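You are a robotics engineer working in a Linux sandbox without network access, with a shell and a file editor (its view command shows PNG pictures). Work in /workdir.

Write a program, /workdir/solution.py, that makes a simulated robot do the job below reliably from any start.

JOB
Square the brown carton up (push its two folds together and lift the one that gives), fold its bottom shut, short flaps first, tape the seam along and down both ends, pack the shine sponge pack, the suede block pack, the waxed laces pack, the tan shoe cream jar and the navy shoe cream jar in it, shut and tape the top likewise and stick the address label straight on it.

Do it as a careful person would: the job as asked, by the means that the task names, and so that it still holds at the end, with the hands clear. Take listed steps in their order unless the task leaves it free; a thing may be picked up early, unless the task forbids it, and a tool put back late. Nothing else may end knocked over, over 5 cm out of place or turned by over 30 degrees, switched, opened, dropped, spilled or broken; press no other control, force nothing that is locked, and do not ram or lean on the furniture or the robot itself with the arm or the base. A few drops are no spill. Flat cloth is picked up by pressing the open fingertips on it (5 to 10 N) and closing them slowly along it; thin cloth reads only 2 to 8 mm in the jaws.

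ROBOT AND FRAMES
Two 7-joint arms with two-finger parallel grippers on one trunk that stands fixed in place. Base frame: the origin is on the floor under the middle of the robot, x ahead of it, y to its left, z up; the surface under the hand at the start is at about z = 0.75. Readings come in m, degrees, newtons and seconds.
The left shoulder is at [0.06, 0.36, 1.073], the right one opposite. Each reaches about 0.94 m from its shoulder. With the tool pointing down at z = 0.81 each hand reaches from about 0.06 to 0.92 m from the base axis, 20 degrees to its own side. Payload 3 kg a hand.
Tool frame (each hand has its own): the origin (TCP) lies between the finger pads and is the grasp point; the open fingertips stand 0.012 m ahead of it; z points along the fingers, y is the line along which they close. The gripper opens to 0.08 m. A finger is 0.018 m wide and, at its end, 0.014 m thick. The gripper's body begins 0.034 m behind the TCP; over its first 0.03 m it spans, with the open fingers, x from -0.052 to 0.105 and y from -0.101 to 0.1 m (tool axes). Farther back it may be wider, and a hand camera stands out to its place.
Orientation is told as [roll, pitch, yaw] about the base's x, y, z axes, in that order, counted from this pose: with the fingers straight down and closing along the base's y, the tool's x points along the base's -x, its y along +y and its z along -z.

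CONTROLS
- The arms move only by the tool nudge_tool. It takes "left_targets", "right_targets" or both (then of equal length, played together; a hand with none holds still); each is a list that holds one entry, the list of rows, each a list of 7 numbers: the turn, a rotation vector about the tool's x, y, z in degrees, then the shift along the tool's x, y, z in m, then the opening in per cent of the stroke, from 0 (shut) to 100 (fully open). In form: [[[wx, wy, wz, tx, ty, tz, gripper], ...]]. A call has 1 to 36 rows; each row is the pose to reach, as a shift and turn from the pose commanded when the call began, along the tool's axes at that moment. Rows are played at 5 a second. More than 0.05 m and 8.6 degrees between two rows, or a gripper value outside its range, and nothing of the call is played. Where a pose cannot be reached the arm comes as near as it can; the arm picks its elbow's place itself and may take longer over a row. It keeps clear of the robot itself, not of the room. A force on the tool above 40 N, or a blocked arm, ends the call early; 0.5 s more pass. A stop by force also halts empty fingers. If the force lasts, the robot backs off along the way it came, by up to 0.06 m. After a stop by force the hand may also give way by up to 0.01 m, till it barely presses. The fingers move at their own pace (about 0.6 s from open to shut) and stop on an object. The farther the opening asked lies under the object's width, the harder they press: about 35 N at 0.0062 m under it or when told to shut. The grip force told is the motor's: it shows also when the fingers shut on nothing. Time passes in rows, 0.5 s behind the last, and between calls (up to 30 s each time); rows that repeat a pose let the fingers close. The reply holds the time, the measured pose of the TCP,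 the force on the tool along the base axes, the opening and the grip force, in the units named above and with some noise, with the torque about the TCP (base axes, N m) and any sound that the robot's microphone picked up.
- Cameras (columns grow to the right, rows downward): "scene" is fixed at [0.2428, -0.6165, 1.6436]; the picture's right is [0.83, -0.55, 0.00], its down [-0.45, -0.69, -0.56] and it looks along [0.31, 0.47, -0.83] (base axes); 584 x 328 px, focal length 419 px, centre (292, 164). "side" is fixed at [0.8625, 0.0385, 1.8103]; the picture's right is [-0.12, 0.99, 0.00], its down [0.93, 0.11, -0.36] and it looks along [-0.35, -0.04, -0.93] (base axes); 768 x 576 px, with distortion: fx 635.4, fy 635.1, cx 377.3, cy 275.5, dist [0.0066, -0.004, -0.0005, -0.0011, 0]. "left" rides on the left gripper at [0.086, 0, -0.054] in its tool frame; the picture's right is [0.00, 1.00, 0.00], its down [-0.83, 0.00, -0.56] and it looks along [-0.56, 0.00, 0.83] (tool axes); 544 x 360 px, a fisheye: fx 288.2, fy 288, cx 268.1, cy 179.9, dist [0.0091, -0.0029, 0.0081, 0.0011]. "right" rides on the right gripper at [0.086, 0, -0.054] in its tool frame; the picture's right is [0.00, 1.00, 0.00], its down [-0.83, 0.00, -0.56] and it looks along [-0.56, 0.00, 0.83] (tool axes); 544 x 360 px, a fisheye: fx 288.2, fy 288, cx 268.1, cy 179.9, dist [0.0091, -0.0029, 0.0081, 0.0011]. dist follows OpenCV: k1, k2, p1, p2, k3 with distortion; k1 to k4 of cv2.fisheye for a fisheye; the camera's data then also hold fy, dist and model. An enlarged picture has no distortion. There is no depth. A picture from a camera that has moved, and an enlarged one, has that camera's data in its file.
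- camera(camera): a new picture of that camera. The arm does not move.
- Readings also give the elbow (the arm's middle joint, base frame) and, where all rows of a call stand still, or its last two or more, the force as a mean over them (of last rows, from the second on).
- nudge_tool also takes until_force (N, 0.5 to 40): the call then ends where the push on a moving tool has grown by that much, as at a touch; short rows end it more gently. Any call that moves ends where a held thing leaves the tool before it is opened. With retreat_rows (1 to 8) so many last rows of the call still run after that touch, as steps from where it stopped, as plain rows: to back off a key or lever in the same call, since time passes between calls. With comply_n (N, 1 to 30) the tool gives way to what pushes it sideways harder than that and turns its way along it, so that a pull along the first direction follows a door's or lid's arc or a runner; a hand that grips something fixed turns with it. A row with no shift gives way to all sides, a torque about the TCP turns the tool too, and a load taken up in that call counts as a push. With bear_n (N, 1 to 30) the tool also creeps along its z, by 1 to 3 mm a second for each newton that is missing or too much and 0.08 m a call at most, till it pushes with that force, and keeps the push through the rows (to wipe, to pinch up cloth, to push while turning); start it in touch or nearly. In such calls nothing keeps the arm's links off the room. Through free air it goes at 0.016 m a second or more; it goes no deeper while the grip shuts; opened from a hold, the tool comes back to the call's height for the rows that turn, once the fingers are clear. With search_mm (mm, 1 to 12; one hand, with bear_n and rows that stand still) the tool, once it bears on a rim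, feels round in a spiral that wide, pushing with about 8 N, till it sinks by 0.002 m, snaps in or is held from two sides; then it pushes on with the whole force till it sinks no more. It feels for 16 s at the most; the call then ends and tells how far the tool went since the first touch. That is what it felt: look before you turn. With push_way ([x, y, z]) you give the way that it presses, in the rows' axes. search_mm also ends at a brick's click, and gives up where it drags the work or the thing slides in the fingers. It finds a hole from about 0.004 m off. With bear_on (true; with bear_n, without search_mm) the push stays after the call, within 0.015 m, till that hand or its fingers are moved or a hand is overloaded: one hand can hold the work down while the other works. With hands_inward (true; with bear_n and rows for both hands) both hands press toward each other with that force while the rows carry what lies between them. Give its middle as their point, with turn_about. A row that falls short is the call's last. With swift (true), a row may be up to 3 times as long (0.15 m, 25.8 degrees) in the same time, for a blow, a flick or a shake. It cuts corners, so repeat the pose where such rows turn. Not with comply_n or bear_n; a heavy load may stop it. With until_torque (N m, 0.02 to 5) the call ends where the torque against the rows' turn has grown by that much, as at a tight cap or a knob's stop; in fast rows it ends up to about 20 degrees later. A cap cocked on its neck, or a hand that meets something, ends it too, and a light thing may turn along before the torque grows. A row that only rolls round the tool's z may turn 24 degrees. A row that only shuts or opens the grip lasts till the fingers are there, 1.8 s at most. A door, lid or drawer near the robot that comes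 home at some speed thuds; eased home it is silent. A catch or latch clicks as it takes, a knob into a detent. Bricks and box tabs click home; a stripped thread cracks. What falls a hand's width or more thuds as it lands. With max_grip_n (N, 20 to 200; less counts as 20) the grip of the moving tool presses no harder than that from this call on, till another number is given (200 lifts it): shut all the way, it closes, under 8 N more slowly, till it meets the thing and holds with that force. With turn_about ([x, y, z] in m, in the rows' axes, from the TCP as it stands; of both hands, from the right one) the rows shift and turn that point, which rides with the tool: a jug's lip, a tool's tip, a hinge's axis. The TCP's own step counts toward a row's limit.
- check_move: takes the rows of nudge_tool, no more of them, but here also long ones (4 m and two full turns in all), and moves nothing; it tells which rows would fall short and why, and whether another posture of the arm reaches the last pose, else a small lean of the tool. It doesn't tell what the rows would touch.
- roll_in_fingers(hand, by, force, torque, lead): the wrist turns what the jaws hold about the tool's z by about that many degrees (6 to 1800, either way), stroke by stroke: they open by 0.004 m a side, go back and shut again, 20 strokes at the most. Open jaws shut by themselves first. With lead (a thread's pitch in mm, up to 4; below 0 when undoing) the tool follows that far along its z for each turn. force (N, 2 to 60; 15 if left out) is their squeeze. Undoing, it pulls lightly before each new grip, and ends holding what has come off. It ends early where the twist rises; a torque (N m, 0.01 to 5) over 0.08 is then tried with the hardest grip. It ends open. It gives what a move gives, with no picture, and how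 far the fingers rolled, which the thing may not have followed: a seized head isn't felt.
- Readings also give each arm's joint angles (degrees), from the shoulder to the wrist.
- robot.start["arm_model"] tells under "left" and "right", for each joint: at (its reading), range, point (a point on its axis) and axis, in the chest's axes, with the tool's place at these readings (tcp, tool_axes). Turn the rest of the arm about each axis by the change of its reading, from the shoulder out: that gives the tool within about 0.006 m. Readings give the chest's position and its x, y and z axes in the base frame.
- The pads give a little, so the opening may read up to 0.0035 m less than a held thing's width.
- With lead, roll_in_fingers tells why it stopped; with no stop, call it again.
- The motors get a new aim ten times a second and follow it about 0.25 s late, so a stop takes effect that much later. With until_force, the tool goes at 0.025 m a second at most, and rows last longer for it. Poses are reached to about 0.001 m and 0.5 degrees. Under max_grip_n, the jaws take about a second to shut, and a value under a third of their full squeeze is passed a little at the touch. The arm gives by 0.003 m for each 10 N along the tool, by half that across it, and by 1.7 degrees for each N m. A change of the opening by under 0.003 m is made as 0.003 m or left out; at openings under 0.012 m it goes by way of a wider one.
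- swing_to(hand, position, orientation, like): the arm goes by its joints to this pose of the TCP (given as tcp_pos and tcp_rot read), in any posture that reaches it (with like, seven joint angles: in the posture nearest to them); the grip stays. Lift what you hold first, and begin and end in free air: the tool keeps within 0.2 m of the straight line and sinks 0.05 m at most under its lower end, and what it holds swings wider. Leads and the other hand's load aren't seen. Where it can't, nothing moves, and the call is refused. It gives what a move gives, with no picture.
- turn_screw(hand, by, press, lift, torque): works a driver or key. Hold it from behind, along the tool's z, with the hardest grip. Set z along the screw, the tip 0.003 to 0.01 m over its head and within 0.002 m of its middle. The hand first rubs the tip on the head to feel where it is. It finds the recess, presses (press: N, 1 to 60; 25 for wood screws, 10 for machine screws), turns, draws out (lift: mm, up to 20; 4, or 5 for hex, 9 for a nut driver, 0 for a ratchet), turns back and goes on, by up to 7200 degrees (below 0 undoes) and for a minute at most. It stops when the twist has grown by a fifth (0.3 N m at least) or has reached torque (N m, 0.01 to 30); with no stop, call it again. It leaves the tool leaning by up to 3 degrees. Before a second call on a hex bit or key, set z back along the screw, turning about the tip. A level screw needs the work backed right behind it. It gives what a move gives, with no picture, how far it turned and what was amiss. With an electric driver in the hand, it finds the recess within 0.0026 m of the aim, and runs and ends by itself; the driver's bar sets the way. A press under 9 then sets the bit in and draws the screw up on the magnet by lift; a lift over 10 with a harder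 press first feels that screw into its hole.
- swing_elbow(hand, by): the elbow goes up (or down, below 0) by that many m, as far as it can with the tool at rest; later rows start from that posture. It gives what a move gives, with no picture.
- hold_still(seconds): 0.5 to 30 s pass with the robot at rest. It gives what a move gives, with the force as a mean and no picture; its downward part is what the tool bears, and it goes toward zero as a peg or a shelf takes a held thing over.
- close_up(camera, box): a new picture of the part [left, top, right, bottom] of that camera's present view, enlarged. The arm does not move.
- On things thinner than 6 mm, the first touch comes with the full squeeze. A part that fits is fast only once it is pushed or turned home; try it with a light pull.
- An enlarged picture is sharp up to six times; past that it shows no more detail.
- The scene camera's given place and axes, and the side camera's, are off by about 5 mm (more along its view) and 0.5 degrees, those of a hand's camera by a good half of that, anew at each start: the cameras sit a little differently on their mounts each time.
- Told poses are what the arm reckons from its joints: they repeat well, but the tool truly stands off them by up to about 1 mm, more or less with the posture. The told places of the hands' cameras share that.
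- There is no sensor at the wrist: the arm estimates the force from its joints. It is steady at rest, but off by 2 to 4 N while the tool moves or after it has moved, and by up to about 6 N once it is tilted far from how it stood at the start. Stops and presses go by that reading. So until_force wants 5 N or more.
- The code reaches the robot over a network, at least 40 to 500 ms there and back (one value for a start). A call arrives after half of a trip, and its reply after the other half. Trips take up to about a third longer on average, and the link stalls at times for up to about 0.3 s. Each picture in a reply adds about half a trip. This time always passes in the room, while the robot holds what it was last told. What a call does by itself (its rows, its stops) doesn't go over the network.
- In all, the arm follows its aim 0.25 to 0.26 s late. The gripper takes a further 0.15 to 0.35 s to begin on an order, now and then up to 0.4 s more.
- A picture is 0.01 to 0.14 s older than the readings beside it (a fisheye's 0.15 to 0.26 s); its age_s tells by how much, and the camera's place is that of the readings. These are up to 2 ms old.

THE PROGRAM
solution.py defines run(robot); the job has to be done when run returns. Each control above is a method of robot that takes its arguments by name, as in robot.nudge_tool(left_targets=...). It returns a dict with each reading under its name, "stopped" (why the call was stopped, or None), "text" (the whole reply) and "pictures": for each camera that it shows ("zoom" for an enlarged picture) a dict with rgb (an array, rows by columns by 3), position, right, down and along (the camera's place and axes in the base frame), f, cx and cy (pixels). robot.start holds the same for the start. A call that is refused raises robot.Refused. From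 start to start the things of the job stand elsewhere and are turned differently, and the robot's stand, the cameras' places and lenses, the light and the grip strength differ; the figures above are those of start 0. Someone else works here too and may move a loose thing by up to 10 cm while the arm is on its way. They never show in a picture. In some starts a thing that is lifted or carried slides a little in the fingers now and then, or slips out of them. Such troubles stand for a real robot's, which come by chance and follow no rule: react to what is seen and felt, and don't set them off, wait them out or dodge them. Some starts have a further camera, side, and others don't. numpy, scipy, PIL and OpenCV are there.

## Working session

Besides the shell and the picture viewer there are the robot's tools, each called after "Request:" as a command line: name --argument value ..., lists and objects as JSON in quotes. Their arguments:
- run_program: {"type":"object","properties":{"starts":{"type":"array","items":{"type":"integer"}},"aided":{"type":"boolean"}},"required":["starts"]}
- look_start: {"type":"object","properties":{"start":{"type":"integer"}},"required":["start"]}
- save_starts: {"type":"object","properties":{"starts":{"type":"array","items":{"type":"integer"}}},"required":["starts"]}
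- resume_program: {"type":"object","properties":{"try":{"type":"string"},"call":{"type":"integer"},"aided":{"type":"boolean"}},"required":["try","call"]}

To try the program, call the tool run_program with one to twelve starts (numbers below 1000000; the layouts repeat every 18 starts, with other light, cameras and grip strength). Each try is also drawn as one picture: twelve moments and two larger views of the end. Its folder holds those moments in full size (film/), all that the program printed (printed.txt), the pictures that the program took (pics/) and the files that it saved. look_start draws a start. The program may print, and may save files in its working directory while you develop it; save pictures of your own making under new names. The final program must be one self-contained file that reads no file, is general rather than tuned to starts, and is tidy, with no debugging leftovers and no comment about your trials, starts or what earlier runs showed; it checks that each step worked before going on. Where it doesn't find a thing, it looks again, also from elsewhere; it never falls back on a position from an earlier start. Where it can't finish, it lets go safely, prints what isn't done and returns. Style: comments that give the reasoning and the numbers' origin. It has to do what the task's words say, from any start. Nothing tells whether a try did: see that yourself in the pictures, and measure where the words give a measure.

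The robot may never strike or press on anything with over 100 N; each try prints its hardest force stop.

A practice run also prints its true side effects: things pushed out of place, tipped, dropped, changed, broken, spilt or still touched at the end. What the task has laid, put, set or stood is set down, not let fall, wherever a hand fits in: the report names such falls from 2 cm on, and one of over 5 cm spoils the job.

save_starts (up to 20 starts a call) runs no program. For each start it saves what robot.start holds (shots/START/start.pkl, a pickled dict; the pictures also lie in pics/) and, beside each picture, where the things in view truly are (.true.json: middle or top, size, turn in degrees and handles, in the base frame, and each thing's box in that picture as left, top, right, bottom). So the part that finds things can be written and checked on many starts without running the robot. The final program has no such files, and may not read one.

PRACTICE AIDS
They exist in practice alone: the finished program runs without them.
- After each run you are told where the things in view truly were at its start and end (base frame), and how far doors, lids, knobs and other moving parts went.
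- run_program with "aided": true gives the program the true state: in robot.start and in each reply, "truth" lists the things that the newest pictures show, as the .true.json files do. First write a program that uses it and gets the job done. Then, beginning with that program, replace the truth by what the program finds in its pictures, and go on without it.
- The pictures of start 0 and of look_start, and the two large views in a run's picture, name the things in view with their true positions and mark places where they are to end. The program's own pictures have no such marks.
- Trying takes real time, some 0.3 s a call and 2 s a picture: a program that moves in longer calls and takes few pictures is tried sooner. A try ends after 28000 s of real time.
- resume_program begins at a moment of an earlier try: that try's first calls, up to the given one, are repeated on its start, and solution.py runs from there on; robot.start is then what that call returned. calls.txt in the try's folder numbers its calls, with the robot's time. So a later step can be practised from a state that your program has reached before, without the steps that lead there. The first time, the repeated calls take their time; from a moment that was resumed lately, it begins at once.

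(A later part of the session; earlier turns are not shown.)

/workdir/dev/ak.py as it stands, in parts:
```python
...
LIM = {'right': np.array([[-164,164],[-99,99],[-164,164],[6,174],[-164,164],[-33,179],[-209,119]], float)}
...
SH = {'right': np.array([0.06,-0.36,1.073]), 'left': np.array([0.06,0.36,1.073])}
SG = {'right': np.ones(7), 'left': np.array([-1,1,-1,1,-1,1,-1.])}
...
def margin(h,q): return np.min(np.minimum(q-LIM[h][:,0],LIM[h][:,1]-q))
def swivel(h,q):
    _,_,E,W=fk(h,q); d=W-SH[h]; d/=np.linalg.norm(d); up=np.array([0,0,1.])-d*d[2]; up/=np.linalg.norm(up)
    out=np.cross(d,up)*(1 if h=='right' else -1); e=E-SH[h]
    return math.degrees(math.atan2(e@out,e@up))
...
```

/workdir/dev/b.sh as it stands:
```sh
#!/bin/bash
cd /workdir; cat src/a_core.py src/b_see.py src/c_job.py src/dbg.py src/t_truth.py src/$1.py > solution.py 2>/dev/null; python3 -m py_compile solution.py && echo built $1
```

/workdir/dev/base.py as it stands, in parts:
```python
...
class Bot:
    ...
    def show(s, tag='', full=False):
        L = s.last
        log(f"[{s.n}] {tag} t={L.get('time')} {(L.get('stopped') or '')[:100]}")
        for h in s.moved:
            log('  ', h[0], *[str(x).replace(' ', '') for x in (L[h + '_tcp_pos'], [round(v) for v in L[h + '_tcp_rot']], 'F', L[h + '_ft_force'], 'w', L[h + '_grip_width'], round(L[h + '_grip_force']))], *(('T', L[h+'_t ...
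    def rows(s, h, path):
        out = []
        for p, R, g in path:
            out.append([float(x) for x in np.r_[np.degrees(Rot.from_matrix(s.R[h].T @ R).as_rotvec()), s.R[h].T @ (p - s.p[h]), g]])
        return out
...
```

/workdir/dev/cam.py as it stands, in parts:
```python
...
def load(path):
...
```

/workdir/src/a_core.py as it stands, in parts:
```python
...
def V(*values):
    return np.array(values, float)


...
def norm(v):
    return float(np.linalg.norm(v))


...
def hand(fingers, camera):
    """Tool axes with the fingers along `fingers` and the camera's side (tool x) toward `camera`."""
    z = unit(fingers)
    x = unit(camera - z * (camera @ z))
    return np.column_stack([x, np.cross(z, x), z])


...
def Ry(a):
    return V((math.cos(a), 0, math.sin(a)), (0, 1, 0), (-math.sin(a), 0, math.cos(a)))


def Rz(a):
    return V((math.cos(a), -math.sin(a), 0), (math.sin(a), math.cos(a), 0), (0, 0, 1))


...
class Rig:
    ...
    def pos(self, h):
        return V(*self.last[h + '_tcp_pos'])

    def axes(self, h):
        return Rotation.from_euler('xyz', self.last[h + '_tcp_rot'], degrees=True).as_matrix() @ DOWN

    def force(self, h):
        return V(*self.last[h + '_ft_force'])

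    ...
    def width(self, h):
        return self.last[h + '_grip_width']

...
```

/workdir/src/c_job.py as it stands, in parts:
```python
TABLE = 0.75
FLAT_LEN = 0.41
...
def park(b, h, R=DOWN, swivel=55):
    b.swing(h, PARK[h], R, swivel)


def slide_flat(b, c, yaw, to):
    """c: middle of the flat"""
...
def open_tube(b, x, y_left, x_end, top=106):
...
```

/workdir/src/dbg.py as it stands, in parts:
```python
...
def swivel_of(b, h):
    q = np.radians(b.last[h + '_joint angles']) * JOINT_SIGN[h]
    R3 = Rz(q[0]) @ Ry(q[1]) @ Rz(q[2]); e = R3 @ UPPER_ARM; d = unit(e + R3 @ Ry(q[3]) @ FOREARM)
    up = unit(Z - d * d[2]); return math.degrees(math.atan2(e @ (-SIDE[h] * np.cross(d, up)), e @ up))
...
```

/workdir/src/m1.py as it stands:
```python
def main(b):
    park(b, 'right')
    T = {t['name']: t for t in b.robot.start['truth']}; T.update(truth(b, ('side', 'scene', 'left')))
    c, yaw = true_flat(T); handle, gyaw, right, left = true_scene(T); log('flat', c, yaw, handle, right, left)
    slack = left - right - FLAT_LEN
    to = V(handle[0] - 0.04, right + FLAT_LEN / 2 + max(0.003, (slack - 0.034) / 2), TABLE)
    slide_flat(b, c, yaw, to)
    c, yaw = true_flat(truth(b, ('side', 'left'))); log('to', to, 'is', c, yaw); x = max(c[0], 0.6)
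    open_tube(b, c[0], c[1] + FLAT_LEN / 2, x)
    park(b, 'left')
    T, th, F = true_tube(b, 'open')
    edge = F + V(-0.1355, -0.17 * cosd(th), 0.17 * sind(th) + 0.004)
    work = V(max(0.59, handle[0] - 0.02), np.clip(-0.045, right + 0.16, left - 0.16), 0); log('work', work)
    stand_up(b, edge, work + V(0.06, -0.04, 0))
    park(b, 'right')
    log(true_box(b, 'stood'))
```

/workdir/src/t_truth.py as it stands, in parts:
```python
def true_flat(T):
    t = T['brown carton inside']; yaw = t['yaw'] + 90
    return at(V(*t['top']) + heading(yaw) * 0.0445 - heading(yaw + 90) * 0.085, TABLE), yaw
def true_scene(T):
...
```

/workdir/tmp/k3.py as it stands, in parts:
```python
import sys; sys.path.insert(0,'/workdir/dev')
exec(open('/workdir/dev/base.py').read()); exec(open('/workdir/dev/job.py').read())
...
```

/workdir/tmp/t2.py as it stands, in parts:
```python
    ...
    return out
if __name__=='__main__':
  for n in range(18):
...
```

```bash
cd /workdir; grep -n "def stand_up" -A18 dev/job.py | cut -c1-200; cat dev/ak.py | head -80; grep -l "turned" runs/*/log.txt | head -20
```

```text
57:def stand_up(b, edge, to):
58-    """edge: middle of the upper long flap's free edge"""
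59-    R = hand(X, -Y)
60-    P = edge + X * 0.026
61-    b.go(right=[(V(P[0], P[1] - 0.05, 1.08), hand(-Z, -Y), 70), (P + V(-0.06, 0, 0.14), R), (P - X * 0.06,)]); b.show('front', True)
62-    b.pic('right', 'front')
63-    b.go(right=(P,), step=0.02); b.show('in')
64-    b.go(right=(P, R, 0), hold=3); b.show('shut')
65-    b.go(right=(P + Z * 0.1,), step=0.015, hold=2); b.show('lift', True)
66-    seen(b, ('side', 'scene'), 'lift')
67-    b.go(right=[(V(to[0], to[1], TABLE + 0.31), rot(Y, 100) @ R)], turn=4, hold=3); b.show('turned', True)
68-    seen(b, ('side', 'scene'), 'turned')
69-    b.go(right=[(V(to[0], to[1], TABLE + 0.246), rot(Y, 90) @ R)], step=0.008, hold=3); b.show('down', True)
70-    seen(b, ('side', 'scene'), 'down')
71-    b.go(right=[(None, None, 40)] * 4 + [(b.p['right'] + Z * 0.12,)], step=0.02); b.show('off', True)
72-    seen(b, ('side', 'scene'), 'off')
73-
74-def tube_pose(T):
75-    """middle, yaw of long walls, theta from whichever flaps are listed"""
"""analytic Panda kinematics, angles in degrees in the robot's own convention"""
import numpy as np, math
LIM = {'right': np.array([[-164,164],[-99,99],[-164,164],[6,174],[-164,164],[-33,179],[-209,119]], float)}
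import pickle
LIM['left'] = np.array(pickle.load(open('/workdir/shots/0/start.pkl','rb'))['arm_model']['left']['range'], float)
SH = {'right': np.array([0.06,-0.36,1.073]), 'left': np.array([0.06,0.36,1.073])}
SG = {'right': np.ones(7), 'left': np.array([-1,1,-1,1,-1,1,-1.])}
def Rz(a): c,s=math.cos(a),math.sin(a); return np.array([[c,-s,0],[s,c,0],[0,0,1]])
def Ry(a): c,s=math.cos(a),math.sin(a); return np.array([[c,0,s],[0,1,0],[-s,0,c]])
UA=np.array([0.0825,0,0.316]); FA=np.array([-0.0825,0,0.384]); HA=np.array([-0.088,0,0.2071])
def fk(h,q):
    q=np.radians(q)*SG[h]; R=Rz(q[0])@Ry(q[1])@Rz(q[2]); E=SH[h]+R@UA; R4=R@Ry(q[3]); W=E+R4@FA; R6=R4@Rz(q[4])@Ry(q[5])
    return W+R6@HA, R6@Rz(q[6]), E, W
def wrap(a): return (a+np.pi)%(2*np.pi)-np.pi
def ik7(h,p,R,q7):
    R6=R@Rz(-math.radians(q7)*SG[h][6]); W=p-R6@HA; D=W-SH[h]; L=np.linalg.norm(D)
    a,b=np.linalg.norm(UA),np.linalg.norm(FA); c=(L*L-a*a-b*b)/(2*a*b)
    if abs(c)>1: return []
    q4=math.acos(c)+math.atan2(UA[0],UA[2])-math.atan2(FA[0],FA[2])
    d4=Ry(-q4)@UA+FA; d6=R6.T@D; out=[]
    # d4 = Rz(q5) Ry(q6) d6
    if abs(d6[1])>abs(d4[0]): return []
    for sx in (1,-1):
        x=sx*math.sqrt(d4[0]**2-d6[1]**2)
        q5=wrap(math.atan2(0,d4[0])-math.atan2(d6[1],x)); q6=wrap(math.atan2(x,d4[2])-math.atan2(d6[0],d6[2]))
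        R3=R6@Ry(-q6)@Rz(-q5)@Ry(-q4)
        for s2 in (1,-1):
            q2=s2*math.acos(np.clip(R3[2,2],-1,1)); q1=math.atan2(s2*R3[1,2],s2*R3[0,2]); q3=math.atan2(s2*R3[2,1],-s2*R3[2,0])
            q=np.degrees([q1,q2,q3,q4,q5,q6,0])*SG[h]; q[6]=q7; out.append(q)
    return out
def margin(h,q): return np.min(np.minimum(q-LIM[h][:,0],LIM[h][:,1]-q))
def swivel(h,q):
    _,_,E,W=fk(h,q); d=W-SH[h]; d/=np.linalg.norm(d); up=np.array([0,0,1.])-d*d[2]; up/=np.linalg.norm(up)
    out=np.cross(d,up)*(1 if h=='right' else -1); e=E-SH[h]
    return math.degrees(math.atan2(e@out,e@up))
def sols(h,p,R,step=2.0,m=3):
    return [q for q7 in np.arange(LIM[h][6,0]+m,LIM[h][6,1]-m,step) for q in ik7(h,p,R,q7) if margin(h,q)>=m]
def near(h,p,R,sw,step=1.0):
    """solutions whose swivel is near sw, one for each branch"""
    S=[(abs(swivel(h,q)-sw),q) for q in sols(h,p,R,step)]; S.sort(key=lambda t:t[0]); out=[]
    for d,q in S:
        if d>10: break
        if all(np.abs(q-o).max()>40 for o in out): out.append(q)
    return out
runs/019_start0/log.txt
runs/036_start0/log.txt
```

```bash
cd /workdir; cat runs/019_start0/log.txt | cut -c1-230 | head -40; grep -n "def " dev/kin.py
```

```text
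[3] front t=68.1 
   r [0.4263,-0.1107,0.8759] [-90,0,90] F [1.1,-1.6,1.3] w 0.056 0 T [-0.06, 0.37, 0.5] q [14, 26, 38, 158, -132, 101, 79]
[5] in t=70.3 
   r [0.4867,-0.1104,0.8757] [-90,0,90] F [0.8,-0.3,2.1] w 0.056 0
[6] shut t=72.7 
   r [0.4865,-0.1104,0.8759] [-90,0,90] F [1.0,-0.7,2.3] w 0.0032 35
[7] lift t=75.4 
   r [0.4865,-0.1099,0.9757] [-90,0,90] F [2.1,-0.6,-1.1] w 0.0032 35 T [0.1, 0.42, 0.22] q [7, 3, 38, 156, -133, 76, 73]
[8] truth: C@[0.591, -0.072, 0.817] yaw-90.0 tilt2; back bot=1.5; back wall=115.6; right bot=-0.0; left bot=0.0; front bot=0.1; right wall=64.4; left wall=64.4; back top=0.4
[9] truth: C@[0.591, -0.072, 0.817] yaw-90.0 tilt2; back bot=1.5; back wall=115.5; right bot=-0.0; left bot=0.0; front bot=0.1; right wall=64.5; left wall=64.5; back top=0.4
[10] turned t=83.3 
   r [0.64,-0.06,1.059] [10,0,90] F [1.1,-0.9,0.5] w 0.0032 35 T [-0.1, -0.02, -0.1] q [1, 28, 32, 84, -9, 80, -57]
[11] truth: C@[0.479, -0.004, 0.966] yaw-90.0 tilt96; back bot=-3.2; back wall=122.7; right bot=-0.0; left bot=0.0; front bot=0.1; right wall=57.3; left wall=57.3; back top=0.4
[12] truth: C@[0.479, -0.004, 0.966] yaw-90.0 tilt96; back bot=-3.2; back wall=122.7; right bot=-0.0; left bot=0.0; front bot=0.1; right wall=57.3; left wall=57.3; back top=0.4
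[13] down t=87.7 
   r [0.6402,-0.0596,0.9961] [0,0,90] F [1.7,-3.8,3.2] w 0.0032 36 T [0.38, -0.01, 0.04] q [-1, 26, 32, 99, -15, 60, -53]
[14] truth: C@[0.494, -0.003, 0.887] yaw-90.0 tilt90; back bot=0.2; back wall=122.6; right bot=-0.0; left bot=0.0; front bot=0.1; right wall=57.4; left wall=57.4; back top=0.8
[15] truth: C@[0.493, -0.003, 0.887] yaw-90.0 tilt90; back bot=0.3; back wall=122.6; right bot=-0.0; left bot=0.0; front bot=0.1; right wall=57.4; left wall=57.4; back top=0.8
[16] off t=92.4 
   r [0.6399,-0.06,1.1153] [0,0,90] F [1.9,0.0,0.7] w 0.0322 0 T [0.02, 0.22, -0.14] q [-1, 20, 34, 89, -11, 74, -56]
[17] truth: C@[0.493, -0.004, 0.886] yaw-90.0 tilt90; back bot=0.2; right bot=-0.0; left bot=0.0; front bot=0.1; back wall=122.6; right wall=57.4; left wall=57.4; back top=0.8
[18] truth: C@[0.493, -0.004, 0.886] yaw-90.0 tilt90; back bot=0.2; right bot=-0.0; left bot=0.0; front bot=0.1; back wall=122.6; right wall=57.4; left wall=57.4; back top=0.8
5:def skew(a): return np.array([[0,-a[2],a[1]],[a[2],0,-a[0]],[-a[1],a[0],0]])
7:    def __init__(s, h, model=None):
13:    def fk(s, q):
20:    def ik(s, p, R, q, it=60, margin=0.03):
35:    def track(s, poses, q):
41:def interp(a, b, n):
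44:def follow(h, ways, q=None, verbose=True):
```

```bash
cd /workdir; cat dev/kin.py | cut -c1-200; head -c 900 runs/043_start5/calls.txt; sed -n 1,200p tmp/t4.py | head -40; python3 tmp/t4.py | cut -c1-170
```

```text
import numpy as np, pickle, math
from scipy.spatial.transform import Rotation as Rot
ST = pickle.load(open('/workdir/shots/0/start.pkl','rb'))
CH = np.array([0,0,1.073])
def skew(a): return np.array([[0,-a[2],a[1]],[a[2],0,-a[0]],[-a[1],a[0],0]])
class Arm:
    def __init__(s, h, model=None):
        m = (model or ST['arm_model'])[h]; s.h = h
        s.q0 = np.radians(m['at']); s.lim = np.radians(m['range'])
        s.pt = np.array(m['point']) + CH; s.ax = np.array(m['axis']); s.ax /= np.linalg.norm(s.ax, axis=1)[:, None]
        s.tcp = np.array(m['tcp']) + CH; s.R0 = Rot.from_matrix(np.array(m['tool_axes']).T).as_matrix()
        s.K = [skew(a) for a in s.ax]; s.K2 = [k @ k for k in s.K]
    def fk(s, q):
        R = np.eye(3); t = np.zeros(3); P = np.zeros((7, 3)); A = np.zeros((7, 3))
        for i in range(7):
            P[i] = R @ s.pt[i] + t; A[i] = R @ s.ax[i]
            d = q[i] - s.q0[i]; Ri = np.eye(3) + math.sin(d) * s.K[i] + (1 - math.cos(d)) * s.K2[i]
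            t = t + R @ (s.pt[i] - Ri @ s.pt[i]); R = R @ Ri
        return R @ s.tcp + t, R @ s.R0, P, A
    def ik(s, p, R, q, it=60, margin=0.03):
        q = np.array(q, float); lo, hi = s.lim[:, 0] + margin, s.lim[:, 1] - margin
        for _ in range(it):
            pp, RR, P, A = s.fk(q)
            M = R @ RR.T
            er = np.r_[p - pp, 0.3 * Rot.from_matrix(M).as_rotvec()]
            if np.linalg.norm(er) < 2e-4: break
            J = np.vstack([np.cross(A, pp - P).T, 0.3 * A.T])
            for _ in range(3):
                dq = J.T @ np.linalg.solve(J @ J.T + 2e-4 * np.eye(6), er)
                bad = ((q <= lo + 1e-9) & (dq < 0)) | ((q >= hi - 1e-9) & (dq > 0))
                if not bad.any(): break
                J[:, bad] = 0
            q = np.clip(q + dq * min(1, 0.3 / (np.abs(dq).max() + 1e-12)), lo, hi)
        return q, np.linalg.norm(er)
    def track(s, poses, q):
        out = []
        for p, R in poses:
            q, e = s.ik(p, R, q); out.append((q.copy(), e))
        return out
ARMS = {h: Arm(h) for h in ('left', 'right')}
def interp(a, b, n):
    rv = Rot.from_matrix(a[1].T @ b[1]).as_rotvec()
    return [(a[0] + (b[0] - a[0]) * k / n, a[1] @ Rot.from_rotvec(rv * k / n).as_matrix()) for k in range(1, n + 1)]
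def follow(h, ways, q=None, verbose=True):
    arm = ARMS[h]; q = arm.q0 if q is None else q
    cur = arm.fk(q)[:2]; res = []
    for w in ways:
        n = max(1, int(np.linalg.norm(w[0] - cur[0]) / 0.04), int(Rot.from_matrix(cur[1].T @ w[1]).magnitude() / 0.15))
        T = arm.track(interp(cur, w, n), q); q = T[-1][0]; cur = w
        P = arm.fk(q)[2]
        res.append((q, max(t[1] for t in T)))
        if verbose: print(h[0], np.round(w[0], 3), 'q', np.round(np.degrees(q)).astype(int), 'err %.3f/%.3f' % (T[-1][1], res[-1][1]), 'wrist', np.round(P[4], 2), 'elbow', np.round(P[3], 2))
    return res
1 4.5 s swing_to
2 4.9 s camera
3 5.5 s camera
4 6.1 s camera
5 9.6 s swing_to
6 12.6 s swing_to
7 14.7 s nudge_tool
8 16.4 s nudge_tool
9 19.1 s nudge_tool
10 22.6 s nudge_tool
11 24.1 s nudge_tool
12 24.5 s camera
13 25.1 s camera
14 27.4 s swing_to
15 29.9 s swing_to
16 31.8 s nudge_tool
17 33.5 s nudge_tool
18 35.0 s nudge_tool
19 37.5 s nudge_tool
20 44.8 s nudge_tool
21 47.7 s hold_still
22 48.1 s camera
23 51.2 s nudge_tool
24 53.1 s nudge_tool
25 53.5 s camera
26 62.0 s nudge_tool
27 68.7 s nudge_tool
28 75.6 s hold_still
29 76.0 s camera
30 81.3 s nudge_tool
31 83.6 s nudge_tool
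32 86.1 s swing_to
33 86.5 s camera
34 87.5 s camera
35 88.6 s camera
36 89.6 s camera
import json,glob,numpy as np,math
for s in range(18):
    T={}
    for f in glob.glob(f'shots/{s}/pics/*.true.json'):
        for t in json.load(open(f))['things']: T[t['name']]=t
    L=T['address label']; a=math.radians(L['yaw']+90); f=np.array([math.cos(a),math.sin(a)]); e=np.array([-f[1],f[0]])
    gb=np.array(L['centre'][:2])+0.0752*f+0.0719*e
    n=gb-0.18*f+0.14*e
    out=f"{s:2d} gunboard near-left {n.round(3)} yaw {L['yaw']+90:.0f}"
    if 'order board' in T:
        O=T['order board']; a=math.radians(O['yaw']+90); f2=np.array([math.cos(a),math.sin(a)]); e2=np.array([-f2[1],f2[0]])
        m=np.array(O['centre'][:2])-0.1125*f2-0.115*e2
        x=n[0]+0.03
        out+=f" order near-right {m.round(3)} yaw {O['yaw']+90:.0f} corridor {m[1]+(x-m[0])*f2[1]-n[1]-0.03*f[1]:.3f} z {O['foot_top_z']}"
    for k in ('shine sponge pack','suede block pack','waxed laces pack'):
        if k in T: out+=f" {k[:3]} {T[k]['yaw']:.0f}"
    print(out, sorted(f.split('_')[-1][:-10] for f in glob.glob(f'shots/{s}/pics/*.true.json')).count('side'))
 0 gunboard near-left [ 0.403 -0.262] yaw 4 order near-right [0.376 0.217] yaw -4 corridor 0.473 z [0.75, 0.759] shi -97 sue -1 wax -4 1
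 1 gunboard near-left [ 0.492 -0.372] yaw 0 order near-right [0.478 0.136] yaw -1 corridor 0.507 z [0.75, 0.759] shi -94 sue 2 wax -1 1
 2 gunboard near-left [ 0.559 -0.192] yaw -1 order near-right [0.538 0.254] yaw 1 corridor 0.448 z [0.75, 0.759] shi -92 sue 4 wax 1 1
 3 gunboard near-left [ 0.485 -0.265] yaw 0 shi -93 sue 3 wax 0 1
 4 gunboard near-left [ 0.379 -0.276] yaw 6 order near-right [0.396 0.255] yaw 0 corridor 0.528 z [0.75, 0.759] shi -93 sue 3 wax 0 1
 5 gunboard near-left [ 0.394 -0.191] yaw 2 order near-right [0.381 0.26 ] yaw -3 corridor 0.448 z [0.75, 0.759] shi -96 sue 0 wax -3 1
 6 gunboard near-left [ 0.509 -0.247] yaw -1 order near-right [0.494 0.233] yaw 2 corridor 0.483 z [0.75, 0.759] shi -91 sue 5 wax 2 1
 7 gunboard near-left [ 0.545 -0.323] yaw 2 order near-right [0.488 0.148] yaw 4 corridor 0.476 z [0.75, 0.759] shi -89 sue 7 wax 4 1
 8 gunboard near-left [ 0.478 -0.298] yaw -1 order near-right [0.472 0.19 ] yaw -7 corridor 0.484 z [0.75, 0.759] shi -100 sue -4 wax -7 1
 9 gunboard near-left [ 0.514 -0.24 ] yaw -2 order near-right [0.487 0.206] yaw -3 corridor 0.444 z [0.75, 0.759] shi -96 sue 0 wax -3 1
10 gunboard near-left [ 0.435 -0.265] yaw 0 order near-right [0.443 0.205] yaw 0 corridor 0.470 z [0.75, 0.759] shi -93 sue 3 wax 0 1
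11 gunboard near-left [ 0.57  -0.192] yaw -1 order near-right [0.529 0.264] yaw 1 corridor 0.458 z [0.75, 0.759] shi -92 sue 4 wax 1 1
12 gunboard near-left [ 0.584 -0.293] yaw -2 order near-right [0.592 0.162] yaw 0 corridor 0.456 z [0.75, 0.759] shi -93 sue 3 wax 0 1
13 gunboard near-left [ 0.514 -0.315] yaw 5 order near-right [0.49  0.168] yaw -1 corridor 0.479 z [0.75, 0.759] shi -94 sue 2 wax -1 1
14 gunboard near-left [ 0.582 -0.293] yaw -1 order near-right [0.584 0.152] yaw -1 corridor 0.445 z [0.75, 0.759] shi -94 sue 2 wax -1 1
15 gunboard near-left [ 0.488 -0.292] yaw -2 order near-right [0.494 0.169] yaw 0 corridor 0.462 z [0.75, 0.759] shi -93 sue 3 wax 0 1
16 gunboard near-left [ 0.628 -0.35 ] yaw -2 order near-right [0.598 0.098] yaw 4 corridor 0.453 z [0.75, 0.759] shi -89 sue 7 wax 4 1
17 gunboard near-left [ 0.493 -0.31 ] yaw 1 shi -93 sue 3 wax 0 1
```

```bash
cd /workdir; python3 - <<'E'
import json,glob
for s in (5,14):
    T={}
    for f in glob.glob(f'shots/{s}/pics/*.true.json'):
        for t in json.load(open(f))['things']: T[t['name']]=t
    for n,t in T.items():
        if 'carton' not in n or 'leaflet' in n: print(s,n,{k:v for k,v in t.items() if k not in('name','box')})
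names=set()
for s in range(18):
    for f in glob.glob(f'shots/{s}/pics/*.true.json'):
        for t in json.load(open(f))['things']: names.add(t['name'])
print(names)
E
cat dev/cam.py; grep -n "def take_gun" -B12 -A22 dev/job.py | cut -c1-200
```

```text
5 shine sponge pack {'centre': [0.554, 0.326, 0.777], 'size': [0.1, 0.048, 0.036], 'yaw': -96.0, 'tilt': 0, 'foot_top_z': [0.759, 0.795]}
5 suede block pack {'centre': [0.555, 0.431, 0.772], 'size': [0.07, 0.04, 0.026], 'yaw': 0.0, 'tilt': 0, 'foot_top_z': [0.759, 0.785]}
5 waxed laces pack {'centre': [0.447, 0.289, 0.77], 'size': [0.09, 0.03, 0.022], 'yaw': -3.0, 'tilt': 0, 'foot_top_z': [0.759, 0.781]}
5 tan shoe cream jar {'centre': [0.436, 0.448, 0.779], 'size': [0.049, 0.049, 0.04], 'yaw': -93.0, 'tilt': 0, 'foot_top_z': [0.759, 0.799]}
5 navy shoe cream jar {'centre': [0.431, 0.368, 0.779], 'size': [0.049, 0.049, 0.04], 'yaw': -93.0, 'tilt': 0, 'foot_top_z': [0.759, 0.799]}
5 address label {'centre': [0.506, -0.399, 0.834], 'size': [0.076, 0.114, 0.0], 'yaw': -88.0, 'tilt': 0, 'foot_top_z': [0.833, 0.835]}
5 order board {'centre': [0.499, 0.369, 0.754], 'size': [0.23, 0.225, 0.009], 'yaw': -93.0, 'tilt': 0, 'foot_top_z': [0.75, 0.759]}
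5 red tape gun {'centre': [0.576, -0.24, 0.788], 'size': [0.307, 0.125, 0.058], 'yaw': 2.0, 'tilt': 0, 'foot_top_z': [0.759, 0.817], 'handles': [[0.483, -0.26, 0.788]]}
14 shine sponge pack {'centre': [0.755, 0.224, 0.777], 'size': [0.1, 0.048, 0.036], 'yaw': -94.0, 'tilt': 0, 'foot_top_z': [0.759, 0.795]}
14 suede block pack {'centre': [0.751, 0.329, 0.772], 'size': [0.07, 0.04, 0.026], 'yaw': 2.0, 'tilt': 0, 'foot_top_z': [0.759, 0.785]}
14 waxed laces pack {'centre': [0.65, 0.183, 0.77], 'size': [0.09, 0.03, 0.022], 'yaw': -1.0, 'tilt': 0, 'foot_top_z': [0.759, 0.781]}
14 tan shoe cream jar {'centre': [0.632, 0.341, 0.779], 'size': [0.049, 0.049, 0.04], 'yaw': -91.0, 'tilt': 0, 'foot_top_z': [0.759, 0.799]}
14 navy shoe cream jar {'centre': [0.631, 0.261, 0.779], 'size': [0.049, 0.049, 0.04], 'yaw': -91.0, 'tilt': 0, 'foot_top_z': [0.759, 0.799]}
14 address label {'centre': [0.683, -0.507, 0.834], 'size': [0.076, 0.114, 0.0], 'yaw': -91.0, 'tilt': 0, 'foot_top_z': [0.833, 0.835]}
14 red tape gun {'centre': [0.758, -0.35, 0.788], 'size': [0.307, 0.125, 0.058], 'yaw': -1.0, 'tilt': 0, 'foot_top_z': [0.759, 0.817], 'handles': [[0.664, -0.366, 0.788]]}
14 order board {'centre': [0.698, 0.265, 0.754], 'size': [0.23, 0.225, 0.009], 'yaw': -91.0, 'tilt': 0, 'foot_top_z': [0.75, 0.759]}
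{'brown carton inside', 'waxed laces pack', 'brown carton right wall', 'tan shoe cream jar', 'red tape gun', 'brown carton back top flap', 'brown carton right bottom flap', 'brown carton left bottom flap', 'navy shoe cream jar', 'tape gun board', 'black polish dauber', 'suede block pack', 'brown carton front top flap', 'brown carton left wall', 'brown carton', 'brown carton back wall', 'brown carton front bottom flap', 'white-bristled dauber', 'brown carton left top flap', 'address label', 'shine sponge pack', 'brown carton back bottom flap', 'order board'}
import numpy as np, cv2
def project(P, X):
    X = np.asarray(X, float); d = X - P['position']
    a, b, c = d @ P['right'], d @ P['down'], d @ P['along']
    fy = P.get('fy', P['f']); k = P.get('dist')
    if P.get('model') == 'fisheye':
        r = np.hypot(a, b) + 1e-12; th = np.arctan2(r, c); t2 = th * th
        s = th * (1 + t2 * (k[0] + t2 * (k[1] + t2 * (k[2] + t2 * k[3])))) / r
        x, y = a * s, b * s
    else:
        c = np.maximum(c, 1e-6); x, y = a / c, b / c
        if k is not None:
            r2 = x * x + y * y; g = 1 + r2 * (k[0] + r2 * (k[1] + r2 * k[4]))
            x, y = x * g + 2 * k[2] * x * y + k[3] * (r2 + 2 * x * x), y * g + k[2] * (r2 + 2 * y * y) + 2 * k[3] * x * y
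    return np.stack([P['cx'] + P['f'] * x, P['cy'] + fy * y], -1)
def rays(P, uv):
    uv = np.asarray(uv, float); fy = P.get('fy', P['f']); k = P.get('dist')
    x = (uv[..., 0] - P['cx']) / P['f']; y = (uv[..., 1] - P['cy']) / fy
    if P.get('model') == 'fisheye':
        rd = np.hypot(x, y) + 1e-12; th = rd.copy()
        for _ in range(8):
            t2 = th * th; th = rd / (1 + t2 * (k[0] + t2 * (k[1] + t2 * (k[2] + t2 * k[3]))))
        a, b, c = x / rd * np.sin(th), y / rd * np.sin(th), np.cos(th)
    else:
        a, b = x, y
        if k is not None:
            for _ in range(6):
                r2 = a * a + b * b; g = 1 + r2 * (k[0] + r2 * (k[1] + r2 * k[4]))
                a, b = (x - 2 * k[2] * a * b - k[3] * (r2 + 2 * a * a)) / g, (y - k[2] * (r2 + 2 * b * b) - 2 * k[3] * a * b) / g
        c = np.ones_like(a)
    d = a[..., None] * P['right'] + b[..., None] * P['down'] + c[..., None] * P['along']
    return d / np.linalg.norm(d, axis=-1, keepdims=True)
def on_z(P, uv, z):
    d = rays(P, uv); return P['position'] + d * ((z - P['position'][2]) / d[..., 2])[..., None]
def ortho(P, z, x0, x1, y0, y1, res):
    xs = np.arange(x1, x0, -res); ys = np.arange(y1, y0, -res)
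    X = np.stack(list(np.meshgrid(xs, ys, indexing='ij')) + [np.full((len(xs), len(ys)), z)], -1)
    uv = project(P, X).astype(np.float32)
    return cv2.remap(P['rgb'], uv[..., 0], uv[..., 1], cv2.INTER_LINEAR)
def load(path):
    import json
    from PIL import Image
    P = json.load(open(path + '.json'))
    for k in ('position', 'right', 'down', 'along', 'dist'):
        if k in P: P[k] = np.array(P[k], float)
    P['rgb'] = np.array(Image.open(path + '.png').convert('RGB'))
    return P
132-    b.go(left=(b.p['left'] + V(-0.03, 0, 0.1),), right=(b.p['right'] + V(0.03, 0, 0.1),), step=0.008)
133-    seen(b, ('side', 'scene'), 'longoff')
134-
135-_t = math.radians(15)
136-GR = hand(X * math.sin(_t) - Z * math.cos(_t), -X)      # tool axes in the gun's frame
137-GP = V(-0.191, 0.031, 0.0)                                # TCP from the roller's middle, gun frame
138-def gunpose(roller, travel, lean):
139-    """lean>0: handle toward the travel direction"""
140-    ax = -Z * math.cos(math.radians(lean)) - travel * math.sin(math.radians(lean))
141-    up = np.cross(Z, travel)
142-    G = np.column_stack([ax, np.cross(up, ax), up])
143-    return (V(*roller) + G @ GP, G @ GR)
144:def take_gun(b, H, yaw):
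145-    f = V(cosd(yaw), sind(yaw), 0); e = np.cross(Z, f)
146-    P = H + f * 0.042
147-    R = hand(f * sind(15) - Z * cosd(15), -f)
148-    b.go(right=[(P + Z * 0.25, R, 55), (P + Z * 0.1,)])
149-    b.go(right=(P + Z * 0.02,), step=0.02)
150-    b.go(right=(P + Z * 0.02, R, 0), hold=3); b.show('shut')
151-    P = P + e * 0.028
152-    b.go(right=(P + Z * 0.02,), step=0.007)
153-    b.go(right=[(P + Z * 0.02, R, 40)] * 4 + [(P + Z * 0.001,)], step=0.005)
154-    b.go(right=(P + Z * 0.001, R, 0), hold=4); b.show('shut')
155-    b.go(right=[(P + Z * 0.05,)], step=0.01); b.go(right=(P + Z * 0.25,)); b.show('lift', True)
```

View /workdir/shots/14/pics/000_scene.png

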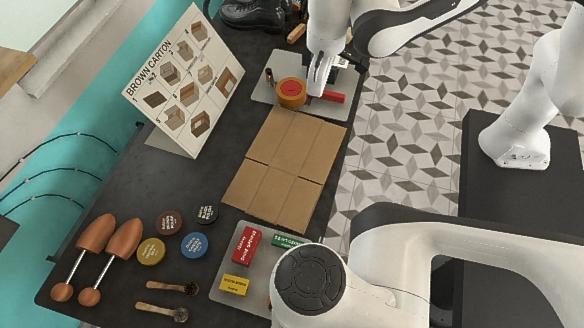

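```bash
cd /workdir; cat > dev/dry.py <<'E'
"""Kinematic stand-in for the robot: min-norm local IK, clearances against a box model of the table's things."""
import sys, json, glob, math, pickle, numpy as np
sys.path.insert(0, '/workdir/dev')
import ak
from scipy.spatial.transform import Rotation as Rot
DOWN = np.diag([-1., 1, -1])
def frames(h, q):
    r = np.radians(q) * ak.SG[h]; S = ak.SH[h]; A = np.zeros((7, 3)); P = np.zeros((7, 3))
    R = np.eye(3); A[0] = R[:, 2]; R = R @ ak.Rz(r[0]); A[1] = R[:, 1]; R = R @ ak.Ry(r[1]); A[2] = R[:, 2]; R = R @ ak.Rz(r[2]); P[:3] = S
    E = S + R @ ak.UA; P[3] = E; A[3] = R[:, 1]; R = R @ ak.Ry(r[3]); W = E + R @ ak.FA; P[4] = P[5] = W
    A[4] = R[:, 2]; R = R @ ak.Rz(r[4]); A[5] = R[:, 1]; R5 = R; R = R @ ak.Ry(r[5]); p = W + R @ ak.HA; P[6] = p; A[6] = R[:, 2]
    return p, R @ ak.Rz(r[6]), P, A * ak.SG[h][:, None], R5
def logm(M):
    v = np.array([M[2, 1] - M[1, 2], M[0, 2] - M[2, 0], M[1, 0] - M[0, 1]]) / 2; s = np.linalg.norm(v)
    return v if s < 1e-9 else v / s * math.atan2(s, (np.trace(M) - 1) / 2)
def ik(h, p, R, q, it=25):
    lo, hi = ak.LIM[h][:, 0] + 0.5, ak.LIM[h][:, 1] - 0.5; q = q.copy()
    for _ in range(it):
        pp, RR, P, A, _ = frames(h, q); er = np.r_[p - pp, 0.3 * logm(R @ RR.T)]
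        if np.linalg.norm(er) < 3e-4: break
        J = np.vstack([np.cross(A, pp - P).T, 0.3 * A.T])
        for _ in range(3):
            dq = np.degrees(J.T @ np.linalg.solve(J @ J.T + 2e-4 * np.eye(6), er))
            bad = ((q <= lo + 1e-9) & (dq < 0)) | ((q >= hi - 1e-9) & (dq > 0))
            if not bad.any(): break
            J[:, bad] = 0
        q = np.clip(q + dq * min(1, 12 / (np.abs(dq).max() + 1e-12)), lo, hi)
    return q, np.linalg.norm(er)
def grid(xs, ys, zs): return np.array([(x, y, z) for x in xs for y in ys for z in zs], float)
BODY = np.vstack([grid((-.02, .02), np.linspace(-.1, .1, 9), (-.034,)), grid((-.032, .032), np.linspace(-.1, .1, 7), (-.06, -.1)),
                  grid((.075, .106), (-.02, .02), (-.048, -.078)), grid((-.052,), (-.03, .03), (-.04, -.077)),
                  [(.044 * math.cos(a), .044 * math.sin(a), z) for a in np.arange(0, 6.28, 0.785) for z in (-.11, -.15, -.19)]])
def hand_pts(g): 
    w = g * 0.0004
    return np.vstack([BODY, grid((-.009, .009), (-w - .014, w + .014), (.012,)), grid((-.009, .009), (-w - .02, w + .02), (-.02,))])
def spheres(h, q):
    p, R, P, A, R5 = frames(h, q); S, E, W = P[0], P[3], P[4]; top = p - R[:, 2] * 0.2071
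    return np.array([np.r_[S + (E - S) * k, .07] for k in (0.3, .65, 1)] + [np.r_[E + (W - E) * k, .062] for k in (.25, .5, .75)] + [np.r_[W, .058], np.r_[top, .052], np.r_[top - R[:, 2] * .04, .052]])
def things(s):
    T = {}
    for f in glob.glob(f'/workdir/shots/{s}/pics/*.true.json'):
        for t in json.load(open(f))['things']: T[t['name']] = t
    if 'order board' not in T:
        c = T['shine sponge pack']['centre']; T['order board'] = dict(centre=[c[0] - .057, c[1] + .041, .754], yaw=T['shine sponge pack']['yaw'] + 3)
    return T
def obstacles(T):
    L = T['address label']; a = L['yaw'] + 90; f = np.array([math.cos(math.radians(a)), math.sin(math.radians(a)), 0]); e = np.array([-f[1], f[0], 0])
    H = np.array(L['centre']) - .019 * f + .14 * e; H[2] = 0; up = lambda z: np.array([0, 0, z])
    O = {'feeder': (H + .045 * f - .14 * e + up(.796), (.06, .06, .0385), a), 'gun': (H + .16 * f + .018 * e + up(.788), (.085, .062, .029), a), 'handle': (H + up(.78), (.06, .016, .02), a),
         'leaflet': (np.array([H[0] + .42, H[1] + .17, .84]), (.08, .2, .09), 0), 'table': (np.array([H[0] - .135 + .5, 0, .7]), (.5, 1, .05), 0)}
    for n, t in T.items():
        if 'pack' in n or 'jar' in n: O[n.split()[0]] = (np.array(t['centre']), np.array(t['size']) / 2, t['yaw'])
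    return O
def box_dist(pts, box):
    c, half, yaw = box; d = np.abs((pts - c) @ ak.Rz(math.radians(yaw))) - half
    return np.linalg.norm(np.maximum(d, 0), axis=1) + np.minimum(d.max(1), 0)
class Dry:
    class Refused(Exception): pass
    def __init__(s, layout, verbose=0):
        st = pickle.load(open(f'/workdir/shots/{layout}/start.pkl', 'rb')); s.T = things(layout); s.O = obstacles(s.T); s.verbose = verbose
        s.q = {h: np.array(st[h + '_joint angles'], float) for h in ('left', 'right')}; s.g = {h: 100. for h in s.q}; s.t = 0; s.n = 0
        s.cmd = {h: frames(h, s.q[h])[:2] for h in s.q}; s.start = s.reply(); s.notes = []; s.ignore = set(); s.tag = ''; s.held = {}
    def reply(s, stopped=None):
        r = dict(stopped=stopped, text='', time=round(s.t, 1))
        for h, q in s.q.items():
            p, R = frames(h, q)[:2]
            r.update({h + '_tcp_pos': p.tolist(), h + '_tcp_rot': Rot.from_matrix(R @ DOWN.T).as_euler('xyz', degrees=True).tolist(), h + '_ft_force': [0, 0, 0], h + '_torque': [0, 0, 0],
                      h + '_grip_width': round(s.g[h] * .0008, 4), h + '_grip_force': 0, h + '_joint angles': q.tolist()})
        return r
    def note(s, key, value):
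        s.notes.append((s.n, key, value))
    def check(s, moved):
        pts = {}; sp = {h: spheres(h, s.q[h]) for h in s.q}
        for h in s.q:
            p, R = frames(h, s.q[h])[:2]; pts[h] = p + np.vstack([hand_pts(s.g[h])] + ([s.held[h]] if h in s.held else [])) @ R.T
        for h in moved:
            m = ak.margin(h, s.q[h])
            if m < 3: s.note(h[0] + ' limit j%d' % (1 + np.argmin(np.minimum(s.q[h] - ak.LIM[h][:, 0], ak.LIM[h][:, 1] - s.q[h]))), m)
            for n, B in s.O.items():
                if n in s.ignore: continue
                d = min(box_dist(pts[h] if n != 'table' else pts[h][:len(BODY)], B).min(), (box_dist(sp[h][:, :3], B) - sp[h][:, 3]).min())
                if d < 0.006: s.note(h[0] + ' hits ' + n, d)
        a, b = sp['left'], sp['right']
        d = min((np.linalg.norm(a[:, None, :3] - b[None, :, :3], axis=2) - a[:, None, 3] - b[None, :, 3]).min(), np.linalg.norm(pts['left'][:, None] - pts['right'][None], axis=2).min() - .005,
                (np.linalg.norm(pts['left'][:, None] - b[None, :, :3], axis=2) - b[None, :, 3]).min(), (np.linalg.norm(pts['right'][:, None] - a[None, :, :3], axis=2) - a[None, :, 3]).min())
        if d < 0.02: s.note('arms', d)
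    def nudge_tool(s, left_targets=None, right_targets=None, **kw):
        s.n += 1; rows = {h: r[0] for h, r in (('left', left_targets), ('right', right_targets)) if r}; base = dict(s.cmd); err = {h: 0 for h in rows}
        n = len(next(iter(rows.values()))); assert n <= 36
        for i in range(n):
            for h, r in rows.items():
                p0, R0 = base[h]; p = p0 + R0 @ r[i][3:6]; R = R0 @ Rot.from_rotvec(np.radians(r[i][:3])).as_matrix()
                assert np.linalg.norm(p - s.cmd[h][0]) <= 0.0501 and np.degrees(np.linalg.norm(logm(R @ s.cmd[h][1].T))) <= 8.61, 'row too long'
                q, e = ik(h, p, R, s.q[h]); jump = np.abs(q - s.q[h]).max()
                if jump > 30: s.note(h[0] + ' fast', -jump)
                s.q[h] = q; s.cmd[h] = (p, R); s.g[h] = r[i][6]; err[h] = max(err[h], e)
            s.check(rows)
        for h in rows:
            if err[h] > 0.002: s.note(h[0] + ' SHORT', -err[h]); s.cmd[h] = frames(h, s.q[h])[:2]
        s.t += n * 0.2 + 0.8
        return s.reply()
    def swing_to(s, hand, position, orientation, like):
        s.n += 1; p = np.array(position); R = Rot.from_euler('xyz', orientation, degrees=True).as_matrix() @ DOWN; q0 = s.q[hand]; q1 = np.array(like); p0 = frames(hand, q0)[0]; off = sink = 0
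        for k in np.linspace(0, 1, 14)[1:]:
            s.q[hand] = q0 + (q1 - q0) * k; x = frames(hand, s.q[hand])[0]; d = p - p0; u = np.clip((x - p0) @ d / (d @ d + 1e-9), 0, 1)
            off = max(off, np.linalg.norm(x - p0 - d * u)); sink = max(sink, min(p[2], p0[2]) - x[2]); s.check([hand])
        if off > 0.18: s.note(hand[0] + ' swing off', -off)
        if sink > 0.045: s.note(hand[0] + ' swing sinks', -sink)
        s.cmd[hand] = (p, R); s.t += 3
        return s.reply()
    def hold_still(s, seconds): s.n += 1; s.t += seconds; return s.reply()
    def camera(s, camera): s.n += 1; return dict(pictures={camera: None}, truth=[])
    def report(s, tags):
        out = {}
        for n, k, v in s.notes:
            tag = next((t for m, t in tags if m >= n), '?'); out[(tag, k)] = min(out.get((tag, k), 9e9), v)
        return '; '.join(f'{t}: {k} {v:.3f}' if abs(v) < 1 else f'{t}: {k} {v:.0f}' for (t, k), v in out.items())
def load(files, verbose):
    ns = {}; tags = []
    for f in files: exec(compile(open(f).read(), f, 'exec'), ns)
    def show(b, tag='', hands=None):
        tags.append((b.robot.n, tag))
        if verbose and (verbose is True or any(v in tag for v in verbose)):
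            for h in hands or getattr(b, 'moved', ()): print(f'   {tag:10s}', h[0], np.round(b.pos(h), 3), np.round(b.robot.q[h]).astype(int), 'sw', round(ak.swivel(h, b.robot.q[h])))
    ns.update(show=show, log=lambda *a: None, truth=lambda *a, **k: None, save=lambda *a: None, TAGS=tags)
    return ns
if __name__ == '__main__':
    from multiprocessing import Pool
    main = sys.argv[1]; layouts = range(18) if sys.argv[2] == 'all' else [int(v) for v in sys.argv[2].split(',')]
    verbose = (sys.argv[3] == 'v' or sys.argv[3].split(',')) if len(sys.argv) > 3 else False
    def one(s):
        ns = load(['src/a_core.py', 'src/b_see.py', 'src/c_job.py', 'src/t_truth.py', f'src/{main}.py'], verbose); r = Dry(s); b = ns['Rig'](r); end = ''
        try: ns['dry'](b, r.T)
        except ns['Failed'] as e: end = 'FAILED ' + str(e) + ' after ' + str(ns['TAGS'][-2:])
        return f'{s:2d} t={r.t:.0f} n={r.n} {r.report(ns["TAGS"])} {end}'
    if verbose:
        for s in layouts: print(one(s))
    else:
        with Pool(2) as pool:
            for line in pool.imap(one, layouts): print(line, flush=True)
E
cat >> src/m1.py <<'E'
def dry(b, T):
    park(b, 'right')
    c, yaw = true_flat(T); handle, gyaw, right, left = true_scene(T)
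    slack = left - right - FLAT_LEN
    to = V(handle[0] - 0.04, right + FLAT_LEN / 2 + max(0.003, (slack - 0.034) / 2), TABLE)
    slide_flat(b, c, yaw, to); x = max(to[0], 0.6)
    open_tube(b, to[0], to[1] + FLAT_LEN / 2, x)
E
time python3 dev/dry.py m1 5 v
```

```text
   near       l [0.619 0.155 0.777] [-37  64  61 110 -71  56 -30] sw 53
   near       r [ 0.615 -0.06   0.777] [-24  66  60 102 -69  58 -23] sw 53
   bear       l [0.619 0.155 0.777] [-37  64  61 110 -71  56 -30] sw 53
   bear       r [ 0.615 -0.06   0.777] [-24  66  60 102 -69  58 -23] sw 53
   slid       l [0.522 0.153 0.777] [-44  58  63 128 -76  51 -19] sw 50
   slid       r [ 0.522 -0.062  0.777] [-30  60  62 120 -73  53 -13] sw 51
   down       l [0.442 0.243 0.764] [-65  57  66 145 -88  50 -17] sw 53
   down       r [ 0.442 -0.197  0.772] [-55  53  65 143 -83  47 -13] sw 48
   near       r [ 0.442 -0.185  0.772] [-53  54  65 143 -83  47 -12] sw 49
   squeeze    l [0.442 0.243 0.764] [-65  57  66 145 -88  50 -17] sw 53
   squeeze    r [ 0.442 -0.172  0.772] [-51  54  65 142 -83  48 -11] sw 49
   first      l [0.442 0.244 0.765] [-67  58  65 146 -88  48 -19] sw 54
   first      r [ 0.442 -0.127  0.896] [-59  49  88 142 -63  57 -16] sw 49
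   let go     l [0.442 0.243 0.764] [-65  57  66 145 -88  50 -17] sw 53
   let go     r [ 0.442 -0.182  0.801] [-57  51  70 144 -78  49 -14] sw 48
   lower      r [ 0.442 -0.197  0.773] [-56  53  65 144 -83  47 -13] sw 48
   top        l [0.6   0.137 0.769] [-49  78  66 116 -77  46 -33] sw 68
   top        r [ 0.6   -0.135  0.909] [-44  54  76 115 -60  65 -30] sw 52
   back       l [0.6   0.133 0.764] [-38  69  64 111 -78  59 -24] sw 59
   back       r [ 0.6   -0.253  0.864] [-58  55  73 122 -66  60 -38] sw 52
 5 t=75 n=23 near: r swing sinks -0.132; near: l swing sinks -0.059 
real	0m3.086s
user	0m1.700s
sys	0m0.255s
```

```bash
cd /workdir; wc -l dev/e2[0-8].py; grep -l "gunpose" dev/e*.py; cat $(grep -l "gunpose" dev/e*.py | sort -V | tail -1) | cut -c1-220; sed -n 100,133p dev/job.py | cut -c1-200
```

```text
   3 dev/e20.py
  14 dev/e21.py
  18 dev/e22.py
  17 dev/e23.py
  16 dev/e24.py
  10 dev/e25.py
  13 dev/e26.py
  19 dev/e27.py
  23 dev/e28.py
 133 total
dev/e11.py
dev/e21.py
dev/e22.py
dev/e23.py
dev/e24.py
def main(robot, b):
    b.g['right'] = 0
    c = V(0.566, -0.022, 0); top = 0.9385; yw = c[1] - 0.124; r = 0.014
    def G(y, z, lean, dx=0): return gunpose(V(c[0] + dx, y, z), Y, lean)
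    def away(n):
        b.go(right=G(-0.2, top + 0.07, -10)); zoom_at(b, 'side', (c[0], c[1], top), 0.33, n)
    b.go(left=(V(0.4, 0.45, 1.1),))
    away('z0')
    # offset strip with force control
    for i, (dx, y0, y1, N) in enumerate(((0.018, 0.02, 0.085, 8), (-0.05, -0.1, -0.03, 8), (0.055, -0.1, -0.03, 3))):
        b.go(right=[G(y0, top + 0.05, 15, dx), G(y0, top + r + 0.002, 15, dx)]); b.show('near')
        pw = [float(v) for v in b.R['right'].T @ -Z]
        b.go(right=(b.p['right'],), hold=8, bear_n=N, push_way=pw); b.show('bear'); log(b.last['text'][:200])
        b.go(right=(b.p['right'] + Y * (y1 - y0),), step=0.006, bear_n=N, push_way=pw); b.show('roll')
        b.go(right=(b.p['right'] + Z * 0.03,), step=0.01); b.show('up')
        away(f'z{i+1}'); seen(b, keys=('brown carton back bottom',))
    return seen(b, ('side',), 'sq')

def fold_short(b, c, rim, over):
    """inner finger of each open hand pushes its flap in and down"""
    def pose(s, inset, dz): return (V(c[0] + 0.01, c[1] + s * (0.122 - inset + 0.054), rim + dz + 0.012), DOWN)
    way = [(-0.02, 0.16), (-0.02, 0.036), (-0.004, 0.036), (0.012, 0.035), (0.026, 0.028), (0.036, 0.016), (0.038, 0.0), (0.038, -0.024 * math.tan(math.radians(over)))]
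    b.go(left=pose(1, *way[0]) + (100,), right=pose(-1, *way[0]) + (100,))
    b.go(left=pose(1, *way[1]), right=pose(-1, *way[1]))
    for part in (way[2:5], way[5:7], way[7:]):
        b.go(left=[pose(1, *w) for w in part], right=[pose(-1, *w) for w in part], step=0.004, hold=2); b.show('fold')
        seen(b, ('side',), 'fold')
    b.go(left=pose(1, 0.038, 0.04), right=pose(-1, 0.038, 0.04), step=0.008)
    b.go(left=pose(1, -0.05, 0.16), right=pose(-1, -0.05, 0.16))
    seen(b, ('side', 'scene'), 'folded')

def fold_long(b, c, rim, upto=90, lean={-1: -35, 1: -5}):
    def pose(s, phi, r):
        R = rot(Y, lean[s]) @ hand(-Z, s * X)
        along = V(-s * sind(phi), 0, cosd(phi)); n = V(s * cosd(phi), 0, sind(phi))
        tip = V(c[0] + s * 0.087, c[1] - s * 0.035, rim) + along * r + n * 0.002
        corner = min((R @ V(k * 0.009, 0, 0.012) for k in (-1, 1)), key=lambda v: v @ n)
        inner = R @ V(-0.009, 0, 0.012)
        return (tip - inner + n * ((inner - corner) @ n), R)
    def both(phis, **kw):
        b.go(left=[pose(-1, p, 0.06 - 0.014 * ramp(p, 30, 80)) for p in phis], right=[pose(1, p, 0.06 - 0.014 * ramp(p, 30, 80)) for p in phis], **kw)
    L, R = pose(-1, -15, 0.06), pose(1, -15, 0.06)
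    b.go(left=(L[0] + V(0, 0.16, 0.09), L[1], 100), right=(R[0] + V(0, -0.16, 0.09), R[1], 100)); b.show('apart', True)
    b.go(left=(L[0] + Z * 0.09, L[1], 100), right=(R[0] + Z * 0.09, R[1], 100)); b.show('over', True)
    both([-15], step=0.02)
    for lo, hi in ((-15, 20), (20, 45), (45, 70), (70, upto)):
        both(np.linspace(lo, hi, 8)[1:], hold=2); b.show('long', hi == upto)
        seen(b, ('side',), f'long{hi}')
    b.go(left=(b.p['left'] + V(-0.03, 0, 0.1),), right=(b.p['right'] + V(0.03, 0, 0.1),), step=0.008)
    seen(b, ('side', 'scene'), 'longoff')
```

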